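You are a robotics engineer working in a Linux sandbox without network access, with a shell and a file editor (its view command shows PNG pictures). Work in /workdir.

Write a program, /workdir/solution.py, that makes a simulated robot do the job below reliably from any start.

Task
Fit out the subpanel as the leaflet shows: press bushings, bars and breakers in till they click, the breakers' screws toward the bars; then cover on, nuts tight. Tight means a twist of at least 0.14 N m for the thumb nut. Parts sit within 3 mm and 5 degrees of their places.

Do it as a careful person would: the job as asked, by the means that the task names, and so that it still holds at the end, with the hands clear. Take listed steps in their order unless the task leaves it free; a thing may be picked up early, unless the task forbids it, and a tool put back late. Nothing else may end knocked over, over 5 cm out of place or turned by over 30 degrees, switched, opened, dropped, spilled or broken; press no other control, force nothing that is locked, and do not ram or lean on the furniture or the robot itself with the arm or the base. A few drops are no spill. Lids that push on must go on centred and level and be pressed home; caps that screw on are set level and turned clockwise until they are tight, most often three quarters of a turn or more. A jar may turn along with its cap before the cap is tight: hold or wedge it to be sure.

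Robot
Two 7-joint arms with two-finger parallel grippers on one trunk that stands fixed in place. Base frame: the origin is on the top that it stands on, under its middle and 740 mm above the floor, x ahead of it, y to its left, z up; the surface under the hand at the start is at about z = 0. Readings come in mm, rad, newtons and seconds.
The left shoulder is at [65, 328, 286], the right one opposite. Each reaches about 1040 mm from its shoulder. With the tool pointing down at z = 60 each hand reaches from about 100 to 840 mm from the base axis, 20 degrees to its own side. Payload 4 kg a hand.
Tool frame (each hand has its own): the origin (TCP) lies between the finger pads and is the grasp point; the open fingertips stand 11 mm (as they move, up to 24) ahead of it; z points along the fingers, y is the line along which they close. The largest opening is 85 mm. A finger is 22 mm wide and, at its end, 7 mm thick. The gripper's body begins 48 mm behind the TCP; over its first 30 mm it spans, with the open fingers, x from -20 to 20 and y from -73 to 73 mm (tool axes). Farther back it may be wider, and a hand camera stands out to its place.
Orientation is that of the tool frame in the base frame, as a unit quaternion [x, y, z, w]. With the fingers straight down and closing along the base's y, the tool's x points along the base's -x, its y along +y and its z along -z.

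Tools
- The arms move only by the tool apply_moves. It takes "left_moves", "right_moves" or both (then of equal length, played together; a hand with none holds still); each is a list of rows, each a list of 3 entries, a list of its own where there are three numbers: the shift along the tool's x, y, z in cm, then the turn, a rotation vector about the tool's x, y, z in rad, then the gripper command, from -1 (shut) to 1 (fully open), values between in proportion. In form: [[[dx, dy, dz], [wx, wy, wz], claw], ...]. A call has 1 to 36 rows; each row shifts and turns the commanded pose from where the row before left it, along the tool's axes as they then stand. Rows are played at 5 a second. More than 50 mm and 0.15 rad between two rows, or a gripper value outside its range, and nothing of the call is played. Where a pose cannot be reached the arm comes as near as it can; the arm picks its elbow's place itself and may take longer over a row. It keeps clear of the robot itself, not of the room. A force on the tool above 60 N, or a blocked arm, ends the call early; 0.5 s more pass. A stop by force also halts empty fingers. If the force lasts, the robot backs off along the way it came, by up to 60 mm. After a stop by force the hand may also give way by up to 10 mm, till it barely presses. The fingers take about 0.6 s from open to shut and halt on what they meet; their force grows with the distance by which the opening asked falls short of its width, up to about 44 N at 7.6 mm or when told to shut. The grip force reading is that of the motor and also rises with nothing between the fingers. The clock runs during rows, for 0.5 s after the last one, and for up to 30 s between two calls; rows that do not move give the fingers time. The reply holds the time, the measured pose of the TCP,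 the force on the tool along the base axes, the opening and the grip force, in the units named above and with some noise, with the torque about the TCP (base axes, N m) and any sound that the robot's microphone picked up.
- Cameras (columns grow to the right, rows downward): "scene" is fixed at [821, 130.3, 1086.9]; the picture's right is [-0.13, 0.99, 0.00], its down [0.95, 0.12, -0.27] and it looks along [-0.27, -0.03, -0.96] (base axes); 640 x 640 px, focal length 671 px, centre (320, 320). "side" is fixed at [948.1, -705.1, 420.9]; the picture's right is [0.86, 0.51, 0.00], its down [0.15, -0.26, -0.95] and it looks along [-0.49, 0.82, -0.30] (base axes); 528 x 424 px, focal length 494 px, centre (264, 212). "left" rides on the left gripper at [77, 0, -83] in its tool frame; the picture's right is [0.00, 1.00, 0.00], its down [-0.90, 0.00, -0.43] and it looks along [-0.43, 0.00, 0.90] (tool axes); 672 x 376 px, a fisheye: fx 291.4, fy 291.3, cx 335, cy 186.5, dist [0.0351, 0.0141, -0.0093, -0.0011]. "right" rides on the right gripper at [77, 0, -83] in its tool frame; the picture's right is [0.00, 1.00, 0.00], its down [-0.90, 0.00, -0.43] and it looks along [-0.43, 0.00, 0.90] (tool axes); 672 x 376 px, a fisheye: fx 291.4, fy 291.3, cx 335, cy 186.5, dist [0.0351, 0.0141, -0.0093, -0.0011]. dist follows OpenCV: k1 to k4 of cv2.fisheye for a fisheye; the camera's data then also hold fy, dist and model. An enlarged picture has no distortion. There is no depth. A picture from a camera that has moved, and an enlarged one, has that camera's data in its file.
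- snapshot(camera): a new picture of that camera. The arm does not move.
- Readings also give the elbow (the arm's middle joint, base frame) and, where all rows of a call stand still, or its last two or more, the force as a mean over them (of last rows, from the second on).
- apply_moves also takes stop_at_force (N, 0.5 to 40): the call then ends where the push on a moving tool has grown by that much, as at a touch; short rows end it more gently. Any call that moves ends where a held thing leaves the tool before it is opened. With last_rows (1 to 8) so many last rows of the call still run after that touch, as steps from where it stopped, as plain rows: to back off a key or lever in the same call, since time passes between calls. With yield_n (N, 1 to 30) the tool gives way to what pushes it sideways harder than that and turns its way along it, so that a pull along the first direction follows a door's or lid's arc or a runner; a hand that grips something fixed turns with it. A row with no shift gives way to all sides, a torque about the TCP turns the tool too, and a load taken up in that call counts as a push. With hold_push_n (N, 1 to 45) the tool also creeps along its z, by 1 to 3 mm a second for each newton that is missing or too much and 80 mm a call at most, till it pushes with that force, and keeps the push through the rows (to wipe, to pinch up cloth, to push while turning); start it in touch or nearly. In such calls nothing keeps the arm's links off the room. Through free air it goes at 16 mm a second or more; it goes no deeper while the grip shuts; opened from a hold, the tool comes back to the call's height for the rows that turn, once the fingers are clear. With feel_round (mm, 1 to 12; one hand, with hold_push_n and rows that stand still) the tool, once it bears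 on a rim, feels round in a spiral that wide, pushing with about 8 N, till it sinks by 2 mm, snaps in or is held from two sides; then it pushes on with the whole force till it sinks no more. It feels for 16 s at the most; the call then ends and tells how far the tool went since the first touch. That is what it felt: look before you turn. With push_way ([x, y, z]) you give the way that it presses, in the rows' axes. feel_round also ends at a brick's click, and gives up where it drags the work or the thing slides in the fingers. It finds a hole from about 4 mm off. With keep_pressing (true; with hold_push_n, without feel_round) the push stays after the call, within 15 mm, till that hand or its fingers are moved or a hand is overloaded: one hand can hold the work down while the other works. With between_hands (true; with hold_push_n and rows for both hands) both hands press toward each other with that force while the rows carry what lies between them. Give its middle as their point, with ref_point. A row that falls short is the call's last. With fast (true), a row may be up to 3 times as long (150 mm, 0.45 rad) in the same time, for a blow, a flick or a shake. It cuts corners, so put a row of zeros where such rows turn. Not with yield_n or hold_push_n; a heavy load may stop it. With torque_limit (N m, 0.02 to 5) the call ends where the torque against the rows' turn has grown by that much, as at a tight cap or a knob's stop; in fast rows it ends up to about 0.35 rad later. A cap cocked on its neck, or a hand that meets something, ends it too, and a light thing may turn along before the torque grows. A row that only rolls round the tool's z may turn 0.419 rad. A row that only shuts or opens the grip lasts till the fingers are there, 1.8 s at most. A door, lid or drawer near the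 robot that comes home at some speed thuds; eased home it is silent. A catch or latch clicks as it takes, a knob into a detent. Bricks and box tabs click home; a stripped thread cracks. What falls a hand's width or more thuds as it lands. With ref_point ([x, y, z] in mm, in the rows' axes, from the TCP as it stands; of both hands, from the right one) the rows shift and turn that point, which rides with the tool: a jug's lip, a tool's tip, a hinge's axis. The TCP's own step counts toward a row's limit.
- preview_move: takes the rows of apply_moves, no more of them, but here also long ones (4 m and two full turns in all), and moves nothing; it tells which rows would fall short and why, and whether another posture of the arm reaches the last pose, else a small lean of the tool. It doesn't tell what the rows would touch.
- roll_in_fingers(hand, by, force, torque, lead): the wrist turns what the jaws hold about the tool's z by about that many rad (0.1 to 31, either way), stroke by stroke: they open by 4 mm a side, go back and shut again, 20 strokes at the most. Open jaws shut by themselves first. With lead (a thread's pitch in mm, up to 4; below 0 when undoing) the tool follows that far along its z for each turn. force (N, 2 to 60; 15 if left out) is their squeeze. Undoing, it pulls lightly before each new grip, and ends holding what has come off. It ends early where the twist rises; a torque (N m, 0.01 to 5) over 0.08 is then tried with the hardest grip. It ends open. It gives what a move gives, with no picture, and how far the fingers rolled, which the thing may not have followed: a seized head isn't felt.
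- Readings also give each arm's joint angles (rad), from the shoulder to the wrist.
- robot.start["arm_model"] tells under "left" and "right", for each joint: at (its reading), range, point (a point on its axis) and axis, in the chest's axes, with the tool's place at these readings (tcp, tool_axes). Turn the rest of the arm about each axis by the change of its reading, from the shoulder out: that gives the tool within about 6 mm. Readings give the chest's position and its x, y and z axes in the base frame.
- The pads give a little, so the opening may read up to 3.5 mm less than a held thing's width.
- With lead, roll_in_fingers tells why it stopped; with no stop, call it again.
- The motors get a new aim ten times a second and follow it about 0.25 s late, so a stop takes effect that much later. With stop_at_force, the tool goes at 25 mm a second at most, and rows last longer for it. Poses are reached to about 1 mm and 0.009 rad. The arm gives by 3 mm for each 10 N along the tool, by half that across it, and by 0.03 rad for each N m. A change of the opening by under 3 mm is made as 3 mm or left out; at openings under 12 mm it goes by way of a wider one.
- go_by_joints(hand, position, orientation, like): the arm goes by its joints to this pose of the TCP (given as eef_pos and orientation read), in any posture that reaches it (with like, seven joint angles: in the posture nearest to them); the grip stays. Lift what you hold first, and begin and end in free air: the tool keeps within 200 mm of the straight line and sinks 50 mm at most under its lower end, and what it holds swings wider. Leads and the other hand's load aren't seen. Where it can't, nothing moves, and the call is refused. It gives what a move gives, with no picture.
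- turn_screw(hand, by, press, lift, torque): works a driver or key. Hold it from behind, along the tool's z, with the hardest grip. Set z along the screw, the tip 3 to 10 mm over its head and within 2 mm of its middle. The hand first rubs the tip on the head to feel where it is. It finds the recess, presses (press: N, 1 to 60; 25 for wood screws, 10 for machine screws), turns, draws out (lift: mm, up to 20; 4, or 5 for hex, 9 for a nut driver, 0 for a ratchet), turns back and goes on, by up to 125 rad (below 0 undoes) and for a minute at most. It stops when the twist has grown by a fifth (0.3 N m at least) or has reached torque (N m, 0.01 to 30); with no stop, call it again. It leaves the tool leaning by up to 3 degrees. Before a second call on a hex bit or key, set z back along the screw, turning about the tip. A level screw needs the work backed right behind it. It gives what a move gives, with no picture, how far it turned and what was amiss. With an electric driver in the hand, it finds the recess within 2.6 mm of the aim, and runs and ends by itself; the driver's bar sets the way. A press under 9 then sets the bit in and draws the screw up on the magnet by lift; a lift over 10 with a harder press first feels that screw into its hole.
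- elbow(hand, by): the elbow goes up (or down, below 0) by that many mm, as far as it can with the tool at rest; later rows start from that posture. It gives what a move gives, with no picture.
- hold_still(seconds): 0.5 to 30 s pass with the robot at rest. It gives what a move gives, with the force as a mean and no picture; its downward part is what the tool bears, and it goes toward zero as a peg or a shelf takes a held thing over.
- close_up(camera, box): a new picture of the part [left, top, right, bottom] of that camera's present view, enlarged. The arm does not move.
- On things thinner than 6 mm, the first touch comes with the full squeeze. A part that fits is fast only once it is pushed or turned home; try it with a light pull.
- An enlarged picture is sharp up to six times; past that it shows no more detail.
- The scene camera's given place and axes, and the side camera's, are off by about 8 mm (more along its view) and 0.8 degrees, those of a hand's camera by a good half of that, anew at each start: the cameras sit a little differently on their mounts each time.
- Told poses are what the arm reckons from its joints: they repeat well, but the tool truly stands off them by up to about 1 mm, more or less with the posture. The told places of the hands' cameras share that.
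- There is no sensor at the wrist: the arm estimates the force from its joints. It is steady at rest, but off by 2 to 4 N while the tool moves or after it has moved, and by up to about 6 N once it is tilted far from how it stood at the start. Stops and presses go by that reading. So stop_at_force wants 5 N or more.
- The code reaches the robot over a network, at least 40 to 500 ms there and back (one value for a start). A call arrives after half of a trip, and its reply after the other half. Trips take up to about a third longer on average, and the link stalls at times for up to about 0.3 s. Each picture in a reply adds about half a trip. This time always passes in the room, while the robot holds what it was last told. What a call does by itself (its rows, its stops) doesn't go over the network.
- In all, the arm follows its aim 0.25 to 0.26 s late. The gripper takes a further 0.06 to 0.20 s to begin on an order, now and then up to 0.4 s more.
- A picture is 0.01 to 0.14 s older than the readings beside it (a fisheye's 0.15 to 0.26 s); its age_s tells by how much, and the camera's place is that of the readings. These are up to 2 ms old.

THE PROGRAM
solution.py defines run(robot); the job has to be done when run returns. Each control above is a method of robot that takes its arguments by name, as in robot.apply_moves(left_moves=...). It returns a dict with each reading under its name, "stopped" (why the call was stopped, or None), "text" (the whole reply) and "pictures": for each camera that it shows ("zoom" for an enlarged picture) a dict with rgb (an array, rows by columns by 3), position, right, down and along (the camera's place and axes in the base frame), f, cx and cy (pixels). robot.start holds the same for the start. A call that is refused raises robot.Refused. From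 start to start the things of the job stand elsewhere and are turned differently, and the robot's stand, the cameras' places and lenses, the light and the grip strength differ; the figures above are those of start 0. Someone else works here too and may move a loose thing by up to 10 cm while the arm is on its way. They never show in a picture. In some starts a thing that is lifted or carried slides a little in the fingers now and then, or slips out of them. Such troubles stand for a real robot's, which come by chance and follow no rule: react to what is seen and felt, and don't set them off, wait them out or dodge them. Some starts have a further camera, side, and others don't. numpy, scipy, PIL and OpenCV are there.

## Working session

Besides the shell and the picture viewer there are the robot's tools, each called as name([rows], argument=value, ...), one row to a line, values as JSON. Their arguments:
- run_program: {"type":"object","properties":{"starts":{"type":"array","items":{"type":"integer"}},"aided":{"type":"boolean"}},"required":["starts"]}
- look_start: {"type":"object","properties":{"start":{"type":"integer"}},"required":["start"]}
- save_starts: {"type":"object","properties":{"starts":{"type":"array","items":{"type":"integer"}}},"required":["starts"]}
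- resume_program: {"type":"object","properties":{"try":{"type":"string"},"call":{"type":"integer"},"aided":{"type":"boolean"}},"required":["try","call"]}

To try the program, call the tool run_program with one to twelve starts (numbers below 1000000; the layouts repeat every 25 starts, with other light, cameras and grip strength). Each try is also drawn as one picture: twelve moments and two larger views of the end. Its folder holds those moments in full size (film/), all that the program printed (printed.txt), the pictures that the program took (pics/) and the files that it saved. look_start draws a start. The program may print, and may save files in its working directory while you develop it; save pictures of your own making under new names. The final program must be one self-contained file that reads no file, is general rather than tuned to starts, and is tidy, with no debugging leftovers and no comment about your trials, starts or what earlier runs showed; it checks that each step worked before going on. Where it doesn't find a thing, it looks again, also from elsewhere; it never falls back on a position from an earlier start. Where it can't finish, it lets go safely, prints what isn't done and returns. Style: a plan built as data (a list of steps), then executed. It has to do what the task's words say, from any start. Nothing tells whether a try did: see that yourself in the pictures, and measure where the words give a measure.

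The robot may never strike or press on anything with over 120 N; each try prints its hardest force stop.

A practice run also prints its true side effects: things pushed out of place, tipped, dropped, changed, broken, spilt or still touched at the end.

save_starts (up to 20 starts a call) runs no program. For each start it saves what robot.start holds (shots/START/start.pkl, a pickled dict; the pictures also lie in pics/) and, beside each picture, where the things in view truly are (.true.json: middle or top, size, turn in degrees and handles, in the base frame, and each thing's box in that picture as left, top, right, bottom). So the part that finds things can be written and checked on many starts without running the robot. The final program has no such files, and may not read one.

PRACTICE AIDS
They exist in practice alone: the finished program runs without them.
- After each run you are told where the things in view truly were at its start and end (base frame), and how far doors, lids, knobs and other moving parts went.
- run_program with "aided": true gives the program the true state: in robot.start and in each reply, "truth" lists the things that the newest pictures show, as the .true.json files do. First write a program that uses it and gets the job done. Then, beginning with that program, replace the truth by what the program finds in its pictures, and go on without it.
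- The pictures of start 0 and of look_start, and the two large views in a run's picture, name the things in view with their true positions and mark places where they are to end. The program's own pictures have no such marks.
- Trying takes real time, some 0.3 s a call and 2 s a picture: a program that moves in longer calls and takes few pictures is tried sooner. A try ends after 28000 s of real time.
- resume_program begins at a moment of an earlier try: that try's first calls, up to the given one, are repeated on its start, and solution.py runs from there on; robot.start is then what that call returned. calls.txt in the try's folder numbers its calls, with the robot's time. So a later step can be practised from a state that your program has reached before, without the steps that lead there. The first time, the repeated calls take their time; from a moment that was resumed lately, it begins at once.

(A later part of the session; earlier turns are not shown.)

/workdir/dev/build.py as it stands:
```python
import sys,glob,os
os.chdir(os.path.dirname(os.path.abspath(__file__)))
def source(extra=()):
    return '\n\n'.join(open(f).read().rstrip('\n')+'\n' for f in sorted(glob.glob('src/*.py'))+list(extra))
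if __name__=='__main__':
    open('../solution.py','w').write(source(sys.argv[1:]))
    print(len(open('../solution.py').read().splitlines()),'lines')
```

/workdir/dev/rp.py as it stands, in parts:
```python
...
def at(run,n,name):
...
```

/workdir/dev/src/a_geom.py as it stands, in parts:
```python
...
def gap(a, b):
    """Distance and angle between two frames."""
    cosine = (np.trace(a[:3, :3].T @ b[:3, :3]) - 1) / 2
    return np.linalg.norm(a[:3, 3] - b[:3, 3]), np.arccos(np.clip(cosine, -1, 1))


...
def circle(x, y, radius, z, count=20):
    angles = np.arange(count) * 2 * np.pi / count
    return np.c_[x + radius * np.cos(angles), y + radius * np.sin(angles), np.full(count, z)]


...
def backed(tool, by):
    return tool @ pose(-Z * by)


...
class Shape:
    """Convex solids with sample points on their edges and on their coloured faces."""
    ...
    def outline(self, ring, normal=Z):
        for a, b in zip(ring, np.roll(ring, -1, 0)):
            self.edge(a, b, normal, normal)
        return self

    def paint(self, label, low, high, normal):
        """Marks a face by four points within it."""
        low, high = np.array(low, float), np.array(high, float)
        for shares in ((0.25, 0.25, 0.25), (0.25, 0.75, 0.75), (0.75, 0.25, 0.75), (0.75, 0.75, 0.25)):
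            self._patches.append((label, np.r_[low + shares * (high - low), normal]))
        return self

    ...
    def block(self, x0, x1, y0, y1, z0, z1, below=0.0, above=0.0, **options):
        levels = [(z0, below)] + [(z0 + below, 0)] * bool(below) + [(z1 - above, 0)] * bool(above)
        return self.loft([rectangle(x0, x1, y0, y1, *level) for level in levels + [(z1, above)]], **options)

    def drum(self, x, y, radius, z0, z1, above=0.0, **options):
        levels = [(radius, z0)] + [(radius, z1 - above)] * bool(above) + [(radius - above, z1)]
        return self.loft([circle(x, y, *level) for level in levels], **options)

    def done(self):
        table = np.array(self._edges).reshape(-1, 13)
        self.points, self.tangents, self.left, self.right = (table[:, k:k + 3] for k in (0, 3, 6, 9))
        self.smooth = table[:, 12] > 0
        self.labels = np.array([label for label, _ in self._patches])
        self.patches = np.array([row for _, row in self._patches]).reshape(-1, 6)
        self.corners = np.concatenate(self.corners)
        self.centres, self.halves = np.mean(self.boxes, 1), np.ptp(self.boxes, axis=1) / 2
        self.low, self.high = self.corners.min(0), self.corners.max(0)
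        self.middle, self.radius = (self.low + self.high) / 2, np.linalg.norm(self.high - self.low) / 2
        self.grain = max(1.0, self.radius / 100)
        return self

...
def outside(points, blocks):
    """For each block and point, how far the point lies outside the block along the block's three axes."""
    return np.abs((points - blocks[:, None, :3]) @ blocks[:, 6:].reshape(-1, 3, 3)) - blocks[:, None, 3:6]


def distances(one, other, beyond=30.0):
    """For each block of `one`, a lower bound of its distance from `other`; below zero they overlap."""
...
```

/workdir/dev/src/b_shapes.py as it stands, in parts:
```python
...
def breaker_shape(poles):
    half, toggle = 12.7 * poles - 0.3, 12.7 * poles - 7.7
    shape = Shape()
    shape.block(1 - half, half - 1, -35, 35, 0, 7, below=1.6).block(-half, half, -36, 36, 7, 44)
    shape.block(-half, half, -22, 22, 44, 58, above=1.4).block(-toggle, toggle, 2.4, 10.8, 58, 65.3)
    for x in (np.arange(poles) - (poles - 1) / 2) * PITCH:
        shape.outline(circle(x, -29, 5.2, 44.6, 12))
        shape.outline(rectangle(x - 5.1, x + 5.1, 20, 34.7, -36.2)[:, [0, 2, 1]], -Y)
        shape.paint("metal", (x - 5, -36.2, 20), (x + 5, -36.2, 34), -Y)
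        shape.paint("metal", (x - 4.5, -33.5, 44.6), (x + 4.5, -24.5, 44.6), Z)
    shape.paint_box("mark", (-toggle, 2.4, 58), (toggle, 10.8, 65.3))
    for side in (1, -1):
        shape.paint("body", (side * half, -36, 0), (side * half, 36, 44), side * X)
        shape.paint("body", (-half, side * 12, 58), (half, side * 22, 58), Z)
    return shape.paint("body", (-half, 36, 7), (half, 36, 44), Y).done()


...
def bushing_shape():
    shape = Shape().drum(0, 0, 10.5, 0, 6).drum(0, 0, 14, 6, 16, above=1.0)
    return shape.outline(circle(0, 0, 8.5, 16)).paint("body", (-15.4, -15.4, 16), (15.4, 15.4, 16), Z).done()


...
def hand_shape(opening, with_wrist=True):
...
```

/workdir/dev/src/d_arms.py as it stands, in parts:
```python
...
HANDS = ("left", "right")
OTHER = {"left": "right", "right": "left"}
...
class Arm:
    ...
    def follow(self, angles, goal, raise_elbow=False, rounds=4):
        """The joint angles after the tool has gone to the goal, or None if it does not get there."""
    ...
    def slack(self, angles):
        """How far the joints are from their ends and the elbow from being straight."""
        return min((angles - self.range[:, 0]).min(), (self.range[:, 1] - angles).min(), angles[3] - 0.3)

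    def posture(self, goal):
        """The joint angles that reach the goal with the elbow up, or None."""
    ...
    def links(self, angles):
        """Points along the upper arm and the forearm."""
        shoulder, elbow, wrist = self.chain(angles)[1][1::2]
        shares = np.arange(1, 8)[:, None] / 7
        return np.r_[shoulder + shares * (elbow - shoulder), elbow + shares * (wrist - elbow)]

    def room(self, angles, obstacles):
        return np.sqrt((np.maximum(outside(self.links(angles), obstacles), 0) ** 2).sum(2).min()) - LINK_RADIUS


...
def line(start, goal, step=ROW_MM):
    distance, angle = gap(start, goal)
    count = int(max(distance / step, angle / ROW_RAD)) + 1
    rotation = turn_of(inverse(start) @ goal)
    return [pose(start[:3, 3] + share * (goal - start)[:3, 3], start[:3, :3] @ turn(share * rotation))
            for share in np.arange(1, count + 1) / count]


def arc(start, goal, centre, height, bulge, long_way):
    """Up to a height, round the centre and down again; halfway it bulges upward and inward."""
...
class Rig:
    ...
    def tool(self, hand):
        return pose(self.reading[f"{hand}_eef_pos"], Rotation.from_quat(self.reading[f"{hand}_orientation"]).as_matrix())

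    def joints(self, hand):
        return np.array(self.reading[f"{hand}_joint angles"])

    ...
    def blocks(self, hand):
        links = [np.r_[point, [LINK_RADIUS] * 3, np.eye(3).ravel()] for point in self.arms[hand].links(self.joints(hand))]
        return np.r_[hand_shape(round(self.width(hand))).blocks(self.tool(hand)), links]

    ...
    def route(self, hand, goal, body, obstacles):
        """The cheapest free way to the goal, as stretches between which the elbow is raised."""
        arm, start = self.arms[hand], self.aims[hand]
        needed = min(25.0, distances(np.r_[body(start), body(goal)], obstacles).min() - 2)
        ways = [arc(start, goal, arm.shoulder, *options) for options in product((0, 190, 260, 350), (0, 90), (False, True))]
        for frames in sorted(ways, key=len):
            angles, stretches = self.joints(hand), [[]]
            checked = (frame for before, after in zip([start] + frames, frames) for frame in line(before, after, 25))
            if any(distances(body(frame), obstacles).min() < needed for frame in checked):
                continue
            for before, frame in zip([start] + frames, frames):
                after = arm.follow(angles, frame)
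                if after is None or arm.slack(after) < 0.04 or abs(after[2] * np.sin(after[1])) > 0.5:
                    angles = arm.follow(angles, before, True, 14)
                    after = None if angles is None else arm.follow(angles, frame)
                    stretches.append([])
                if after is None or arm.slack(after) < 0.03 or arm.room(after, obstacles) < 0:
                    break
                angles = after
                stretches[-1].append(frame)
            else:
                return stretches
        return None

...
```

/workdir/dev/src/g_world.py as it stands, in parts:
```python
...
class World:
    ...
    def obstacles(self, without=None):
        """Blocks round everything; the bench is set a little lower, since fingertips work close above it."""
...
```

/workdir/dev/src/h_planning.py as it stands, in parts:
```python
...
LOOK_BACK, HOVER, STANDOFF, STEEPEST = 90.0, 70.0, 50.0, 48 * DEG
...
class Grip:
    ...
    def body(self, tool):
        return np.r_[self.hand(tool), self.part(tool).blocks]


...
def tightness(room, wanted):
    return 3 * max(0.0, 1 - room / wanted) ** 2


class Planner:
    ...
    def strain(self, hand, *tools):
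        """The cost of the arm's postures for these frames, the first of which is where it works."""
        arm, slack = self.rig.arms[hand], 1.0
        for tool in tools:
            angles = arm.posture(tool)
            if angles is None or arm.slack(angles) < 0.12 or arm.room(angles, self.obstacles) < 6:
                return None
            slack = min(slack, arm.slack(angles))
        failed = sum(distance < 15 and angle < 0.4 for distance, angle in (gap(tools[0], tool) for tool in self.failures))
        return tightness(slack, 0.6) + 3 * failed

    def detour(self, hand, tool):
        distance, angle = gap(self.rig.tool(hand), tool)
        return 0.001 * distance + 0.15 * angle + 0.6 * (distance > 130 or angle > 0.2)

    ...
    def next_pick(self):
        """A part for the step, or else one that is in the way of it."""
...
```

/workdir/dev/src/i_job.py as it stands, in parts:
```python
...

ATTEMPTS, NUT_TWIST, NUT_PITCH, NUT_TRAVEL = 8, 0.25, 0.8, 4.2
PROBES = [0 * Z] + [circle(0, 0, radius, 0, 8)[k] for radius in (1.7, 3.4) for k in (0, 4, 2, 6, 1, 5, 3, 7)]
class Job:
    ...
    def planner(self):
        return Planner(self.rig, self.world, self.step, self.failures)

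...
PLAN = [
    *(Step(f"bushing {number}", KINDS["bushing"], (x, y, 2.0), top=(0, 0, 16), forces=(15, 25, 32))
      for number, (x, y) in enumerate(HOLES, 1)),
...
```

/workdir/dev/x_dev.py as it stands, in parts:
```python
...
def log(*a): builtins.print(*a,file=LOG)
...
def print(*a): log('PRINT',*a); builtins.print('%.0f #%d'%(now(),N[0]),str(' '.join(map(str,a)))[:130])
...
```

```bash
cd /workdir/dev; python - <<'E'
import re
def sub(f,a,b,n=1):
    s=open('src/'+f).read(); assert s.count(a)>=1,(f,a); open('src/'+f,'w').write(s.replace(a,b) if n==0 else s.replace(a,b,n))
sub('b_shapes.py','''    half, toggle = 12.7 * poles - 0.3, 12.7 * poles - 7.7
    shape = Shape()
    shape.block(1 - half, half - 1, -35, 35, 0, 7, below=1.6).block(-half, half, -36, 36, 7, 44)
    shape.block(-half, half, -22, 22, 44, 58, above=1.4).block(-toggle, toggle, 2.4, 10.8, 58, 65.3)''',
'''    half, toggle = 12.7 * poles - 0.6, 12.7 * poles - 7.8
    shape = Shape()
    shape.block(0.7 - half, half - 0.7, -35, 35, 0, 6.5, below=1.6).block(-half, half, -35.7, 35.7, 6.5, 43.6)
    shape.block(-half, half, -21.8, 21.8, 43.6, 57.9, above=1.4).block(-toggle, toggle, 2.2, 10.6, 57.9, 65.3)''')
sub('b_shapes.py','''    shape = Shape().drum(0, 0, 10.5, 0, 6).drum(0, 0, 14, 6, 16, above=1.0)
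    return shape.outline(circle(0, 0, 8.5, 16)).paint("body", (-15.4, -15.4, 16), (15.4, 15.4, 16), Z).done()''',
'''    shape = Shape().drum(0, 0, 10.5, 0, 5.8).drum(0, 0, 14.2, 5.8, 16, above=0.6).sink_top(1.6)
    shape.outline(circle(0, 0, 8.6, 16)).outline(circle(0, 0, 7, 14.4))
    return shape.paint("body", (-15.4, -15.4, 16), (15.4, 15.4, 16), Z).done()''')
sub('a_geom.py','''    def done(self):''','''    def sink_top(self, by):
        """Lets edges show that lie this far below the top of the last solid."""
        self.solids[-1][-1, 3] -= by
        return self

    def done(self):''')
sub('d_arms.py','''        needed = min(25.0, distances(np.r_[body(start), body(goal)], obstacles).min() - 2)
        ways = [arc(start, goal, arm.shoulder, *options) for options in product((0, 190, 260, 350), (0, 90), (False, True))]
        for frames in sorted(ways, key=len):
            angles, stretches = self.joints(hand), [[]]
            checked = (frame for before, after in zip([start] + frames, frames) for frame in line(before, after, 25))
            if any(distances(body(frame), obstacles).min() < needed for frame in checked):
                continue
            for before, frame in zip([start] + frames, frames):
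                after = arm.follow(angles, frame)
                if after is None or arm.slack(after) < 0.04 or abs(after[2] * np.sin(after[1])) > 0.5:
''','''        at_ends = distances(np.r_[body(start), body(goal)], obstacles).min() - 2
        ways = [arc(start, goal, arm.shoulder, *options) for options in product((0, 190, 260, 350), (0, 90), (False, True))]
        for margin, frames in product((25, 14, 7), sorted(ways, key=len)):
            angles, stretches = self.joints(hand), [[]]
            checked = (frame for before, after in zip([start] + frames, frames) for frame in line(before, after, margin))
            if any(distances(body(frame), obstacles).min() < min(margin, at_ends) for frame in checked):
                continue
            for before, frame in zip([start] + frames, frames):
                after = arm.follow(angles, frame)
                if (after is None or arm.slack(after) < 0.04 or abs(after[2] * np.sin(after[1])) > 0.5
                        or arm.room(after, obstacles) < 0):
''')
sub('i_job.py','ATTEMPTS, NUT_TWIST, NUT_PITCH, NUT_TRAVEL = 8,','ATTEMPTS, NUT_TWIST, NUT_PITCH, NUT_TRAVEL = 10,')
sub('i_job.py','forces=(15, 25, 32))','forces=(15, 25))')
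sub('h_planning.py','return tightness(slack, 0.6) + 3 * failed','return tightness(slack, 0.6) + 3 * failed ** 2')
E
grep -n "def draw" -A3 lib.py | head -2; cat rf.sh; cat fake.py | head -70; grep -l "fingers rolled" ../runs/013*/printed.txt ../runs/013*/*.txt 2>/dev/null | head; ls ../shots | tr '\n' ' '
```

```text
16:def draw(v,items,up=1,gam=.7,others=()):
17-    im=(255*(cv2.resize(v.rgb,None,fx=up,fy=up,interpolation=cv2.INTER_CUBIC)/255.)**gam).astype(np.uint8)
f(){ for i in $*; do OMP_NUM_THREADS=1 timeout 130 python fake.py $i 2>&1 | sed -E 's/bushing\[[^;]*t0\][^;]*; //g; s/thumb n\[. w20 t0\][^;]*; //g; s/[0-9]+ A br\[. w44 t0\][^;]*; //g'; done; }
f $1 > o1.txt & f $2 > o2.txt; wait; cat o1.txt o2.txt
"""Kinematic dry run of the job: no pictures, parts from parts.pkl."""
from lib import *
import traceback
class Fake:
    class Refused(Exception): pass
    def __init__(s,i):
        s.start=start(i); s.arms={h:Arm(s.start,h) for h in HANDS}; s.t=0; s.n=0
        s.q={h:np.array(s.start[f'{h}_joint angles']) for h in HANDS}; s.w={h:85. for h in HANDS}
        s.T={h:s.arms[h].chain(s.q[h])[0] for h in HANDS}; s.counts={}
    def reply(s,text='',stopped=None,**k):
        d=dict(text=text,stopped=stopped,time_s=s.t,**k); s.n+=1
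        for h in HANDS:
            d[f'{h}_eef_pos']=s.T[h][:3,3].copy(); d[f'{h}_orientation']=Rotation.from_matrix(s.T[h][:3,:3]).as_quat()
            d[f'{h}_joint angles']=s.q[h].copy(); d[f'{h}_grip_width']=s.w[h]; d[f'{h}_contact_force']=[0,0,0]
        return d
    def apply_moves(s,left_moves=None,right_moves=None,**o):
        h='left' if left_moves else 'right'; rows=left_moves or right_moves; s.t+=.8+.2*len(rows)
        for d,w,g in rows:
            assert np.linalg.norm(d)<5.01 and np.linalg.norm(w)<.151,(d,w)
            G=s.T[h]@pose(np.array(d)*10,turn(w)); q=s.arms[h].follow(s.q[h],G,rounds=10)
            if q is None or s.arms[h].slack(q)<0: print('   !! unreachable',h,G[:3,3],q); return s.reply()
            s.q[h]=q; s.T[h]=G; s.w[h]=(g+1)*42.5 if g>-1 else s.width(h)
        return s.reply('heard: snap' if 'hold_push_n' in o else '')
    def elbow(s,hand,by):
        q=s.arms[hand].follow(s.q[hand],s.T[hand],True,14); s.t+=3; s.counts['elbow']=s.counts.get('elbow',0)+1
        if q is not None: s.q[hand]=q
        return s.reply()
    def go_by_joints(s,hand,position,orientation,like):
        s.t+=np.abs(s.q[hand]-like).max()/.3; s.counts['joints']=s.counts.get('joints',0)+1
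        s.q[hand]=np.array(like); s.T[hand]=pose(position,Rotation.from_quat(orientation).as_matrix()); return s.reply()
    def roll_in_fingers(s,**k): return s.reply(stopped='twist',**{'fingers rolled':0})
ATTEMPTS=2
import lib; lib.ATTEMPTS=2
def dry(i,verbose=True,parts=None):
    f=Fake(i); job=Job(f); M,P=pickle.load(open(f'../runs/012_start{i}/cal.pkl','rb')); W=job.world
    for h in HANDS: job.rise(h,HIGH-job.rig.tool(h)[2,3]); job.park(h)
    W.panel=W.bench=P; W.loose=[Part(KINDS[n],fr,sc) for n,fr,sc in parts or pickle.load(open(f'../runs/012_start{i}/parts.pkl','rb'))]
    W.survey=W.inspect=W.measure_panel=W.measure_stud=lambda *a:None; job.in_place=lambda h,p:True; job.examine=lambda h,k:job.held[k].part(job.rig.tool(k))
    job.lower=lambda hand,tool,beyond:(job.rig.go(hand,tool),0)[1]
    co=job.close_on; held={}; ev=[]
    f.width=lambda h:held.get(h,0)
    def close_on(h,g,tool,*a):
        held[h]=g.width; ev.append('%s w%d t%d'%(h[0].upper(),g.width,tilt_of(tool)/DEG)); co(h,g,tool,*a)
    job.close_on=close_on; sd=job.set_down
    job.set_down=lambda h:(ev.append('down(%s)'%job.held[h].kind.name[:2]),sd(h),ev.append(str(carry(inverse(P),W.loose[-1].middle).round()[:2])))
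    tv=job.rig.travel
    def travel(h,G,*a):
        try: tv(h,G,*a)
        except Trouble: print('TRAVEL',h,job.rig.tool(h)[:3,3],job.rig.joints(h),'->',G[:3,3],G[:3,2],job.rig.arms[h].posture(G)); raise
    job.rig.travel=travel
    for st in PLAN:
        t0=time.time(); t=f.t; ev.clear(); ok=job.persist(st.name,partial(job.fit_part,st))
        print(f'{st.name[:7]}[{" ".join(ev)}] {f.t-t:.0f}s/{time.time()-t0:.1f}'+('' if ok else ' FAILED'),end='; ',flush=True)
        if not ok: break
    print('\n== start',i,'robot %.0f s'%f.t,f.n,'calls',f.counts)
if __name__=='__main__':
    for i in map(int,sys.argv[1:]): dry(i)
../runs/013_start0/printed.txt
../runs/013_start0/printed.txt
0 1 10 11 12 13 14 15 16 17 18 19 2 20 21 22 23 24 3 4 5 6 7 8 9 
```

```bash
cd /workdir/dev; grep -o ".\{60\}fingers rolled.\{60\}" ../runs/013_start0/printed.txt | head -3; grep -n "rolled" ../runs/013_start0/printed.txt | head -5 | cut -c1-300; OMP_NUM_THREADS=1 python t22.py > /dev/null; cat > t27.py <<'E'
from rp import *
for run,n in (('020_start1',381),('020_start7',276)):
    j=at(run,n,'next_pick'); j.rig.aims={h:j.rig.tool(h) for h in HANDS}; m=j.planner().next_pick(); t=time.time()
    r=j.rig.route(m.hand,backed(m.tool,LOOK_BACK),hand_shape(85).blocks,np.r_[j.world.obstacles(), j.rig.blocks(OTHER[m.hand])]); print(r and [len(x) for x in r],time.time()-t)
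E
OMP_NUM_THREADS=1 python t27.py; bash rf.sh "0 1" "4 5" | cut -c1-400
```

```text
2:{'stopped': 'the twist at the wrist rose to the torque asked for', 'time_s': 334.5, 'left_eef_pos': [352.5, 157.5, 101.2], 'left_orientation': [-0.599, 0.801, 0.011, -0.005], 'left_contact_force': [0.6, 2.1, -1.8], 'left_mean force': [0.53, 2.08, -1.82], 'left_ft_torque': [-0.15, 0.06, -0.01], 'le
3:['time_s: 334.5', 'fingers rolled: 6.44', 'strokes: 5', 'stopped: the twist at the wrist rose to the torque asked for'] 157.18321323394775
None 2.0149850845336914
[34, 2] 0.07013249397277832
neutral[L w12 t0] 29s/1.1; ground [L w56 t3 R w12 t45] 59s/4.8; 20 A br[L w72 t0 R w44 t45] 57s/4.5; 20 A br[L w72 t19 R w44 t60] 47s/2.4; cover[R w12 t0] 33s/0.5; 
== start 0 robot 536 s 264 calls {'joints': 1, 'elbow': 4}
bushing[R w28 t15] 38s/4.1; neutral[R w12 t2] 32s/1.2; ground [R w21 t4 L w12 t45] 61s/2.9; 20 A br[R w72 t45 L w44 t75] 58s/2.7; cover[R w12 t0] 37s/0.5; 
== start 1 robot 554 s 260 calls {'joints': 2, 'elbow': 5}
neutral[L w21 t15 R w12 t45] 58s/5.5; ground [L w21 t3 R w12 t45] 53s/2.1; 20 A br[L w72 t14 R w44 t45] 54s/3.6; 15 A br[L w72 t0 R w44 t45] 56s/4.1; 15 A br[L w72 t3 R w44 t37] 50s/2.4; 20 A br[L w72 t16 R w44 t45] 47s/1.7; 15 A br[L w72 t22 R w44 t60] 48s/3.5; cover[R w12 t0] 35s/0.5; 
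== start 4 robot 621 s 297 calls {'joints': 1, 'elbow': 4}
neutral[L w21 t28 R w12 t45] 55s/9.8; ground [L w56 t29 down(gr) [  50. -170.] L w12 t0] 60s/3.2; 60 A br[L w72 t0 R w44 t45] 65s/2.3; 20 A br[L w72 t0 R w44 t45] 67s/3.1; 15 A br[L w72 t0 R w44 t45] 57s/3.1; 30 A br[L w72 t0 R w44 t45] 58s/3.1; 20 A br[L w72 t16 R w44 t45] 63s/2.5; 15 A br[L w72 t14 R w44 t37] 54s/2.8; cover[L w12 t0] 42s/0.5; 
== start 5 robot 710 s 334 calls {'elbow': 17}
```

```bash
cd /workdir/dev; cat > t27.py <<'E'
from rp import *
j=at('020_start1',381,'next_pick'); j.rig.aims={h:j.rig.tool(h) for h in HANDS}; m=j.planner().next_pick(); arm=j.rig.arms['right']; G=backed(m.tool,LOOK_BACK)
q=arm.posture(G); O=j.world.obstacles(); B=j.rig.blocks('left'); print(q,arm.room(q,O),arm.room(q,B)); print(arm.links(q)[6:]); 
d=np.sqrt((np.maximum(outside(arm.links(q), O), 0) ** 2).sum(2)); print(np.unravel_index(d.argmin(),d.shape),O[d.min(1).argmin()][:6]); print(j.rig.joints('left'),B[-14:,:3])
E
OMP_NUM_THREADS=1 python t27.py
```

```text
[ 1.4  0.6 -0.   1.9  1.1  0.  -0.8] 7.05078927300471 164.68891312752737
[[115.8 -88.4 625.7]
 [120.1 -63.4 588.6]
 [124.3 -38.5 551.5]
 [128.6 -13.5 514.4]
 [132.9  11.4 477.3]
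 [137.1  36.4 440.2]
 [141.4  61.3 403.1]
 [145.7  86.2 366. ]]
(np.int64(0), np.int64(7)) [  0.   0. 450.  65.  65. 450.]
[-0.6  0.3  0.8  1.4 -0.2  1.5  0.2] [[ 74.1 345.6 342.3]
 [ 91.1 356.7 398.9]
 [108.2 367.7 455.5]
 [125.2 378.8 512.1]
 [142.2 389.9 568.7]
 [159.2 400.9 625.3]
 [176.2 412.  681.9]
 [185.6 455.8 678.6]
 [195.  499.6 675.3]
 [204.4 543.4 671.9]
 [213.8 587.2 668.6]
 [223.2 631.  665.3]
 [232.6 674.8 662. ]
 [242.  718.6 658.7]]
```

```bash
cd /workdir/dev; python - <<'E'
exec(open('/dev/stdin').read()) if 0 else None
s=open('src/h_planning.py').read()
a=s.index('        arm, slack = self.rig.arms[hand], 1.0'); b=s.index('    def detour')
s=s[:a]+'''        arm, slack, room = self.rig.arms[hand], 1.0, 30.0
        for tool in tools:
            angles = arm.posture(tool)
            if angles is None:
                return None
            slack, room = min(slack, arm.slack(angles)), min(room, arm.room(angles, self.obstacles))
            if slack < 0.12 or room < 6:
                return None
        failed = sum(distance < 15 and angle < 0.4 for distance, angle in (gap(tools[0], tool) for tool in self.failures))
        return tightness(slack, 0.6) + 2 * tightness(room, 30) + 3 * failed ** 2

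'''+s[b:]
open('src/h_planning.py','w').write(s)
E
cat > sub.py <<'E'
def sub(f,a,b):
    s=open('/workdir/dev/src/'+f).read(); assert s.count(a)==1,(f,s.count(a),a); open('/workdir/dev/src/'+f,'w').write(s.replace(a,b))
def between(f,a,b,new):
    s=open('/workdir/dev/src/'+f).read(); assert s.count(a)==1,(f,s.count(a),a); i=s.index(a); j=s.index(b,i) if b else len(s); open('/workdir/dev/src/'+f,'w').write(s[:i]+new+s[j:])
E
cat > brief.sh <<'E'
# one line per try: touches (L), pushes (p), clicks (*), troubles (T)
for d in $*; do echo -n "$(basename $d): "; awk '/^===/{printf "|%s%s", $2,substr($3,1,1)} /lower cpu/{printf " %s",$4} /hold_push_n/{match($0,/hold_push_n.: [0-9]+/); p=substr($0,RSTART+14,RLENGTH-14)} /snap/{printf " p%s*",p; p=""} /in_place/{printf " (%s)",$4} /^PRINT/{printf " T"} END{print ""}' $d/log.txt; done
E
bash rf.sh "1" "7" | cut -c1-300; python build.py x_dev.py
```

```text
bushing[R w28 t15] 39s/3.4; neutral[R w12 t2] 32s/1.2; ground [R w21 t4 L w12 t45] 61s/3.3; 20 A br[R w72 t45 L w44 t75] 58s/3.1; cover[R w12 t0] 37s/0.6; 
== start 1 robot 554 s 260 calls {'joints': 2, 'elbow': 5}
neutral[L w12 t0] 28s/1.1; ground [L w21 t10 R w12 t45] 53s/5.1; 20 A br[R w72 t15 L w44 t37] 62s/5.6; 20 A br[L w72 t23 R w44 t45] 49s/1.5; cover[R w12 t0] 33s/0.4; 
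== start 7 robot 531 s 259 calls {'joints': 1, 'elbow': 2}
2029 lines
```

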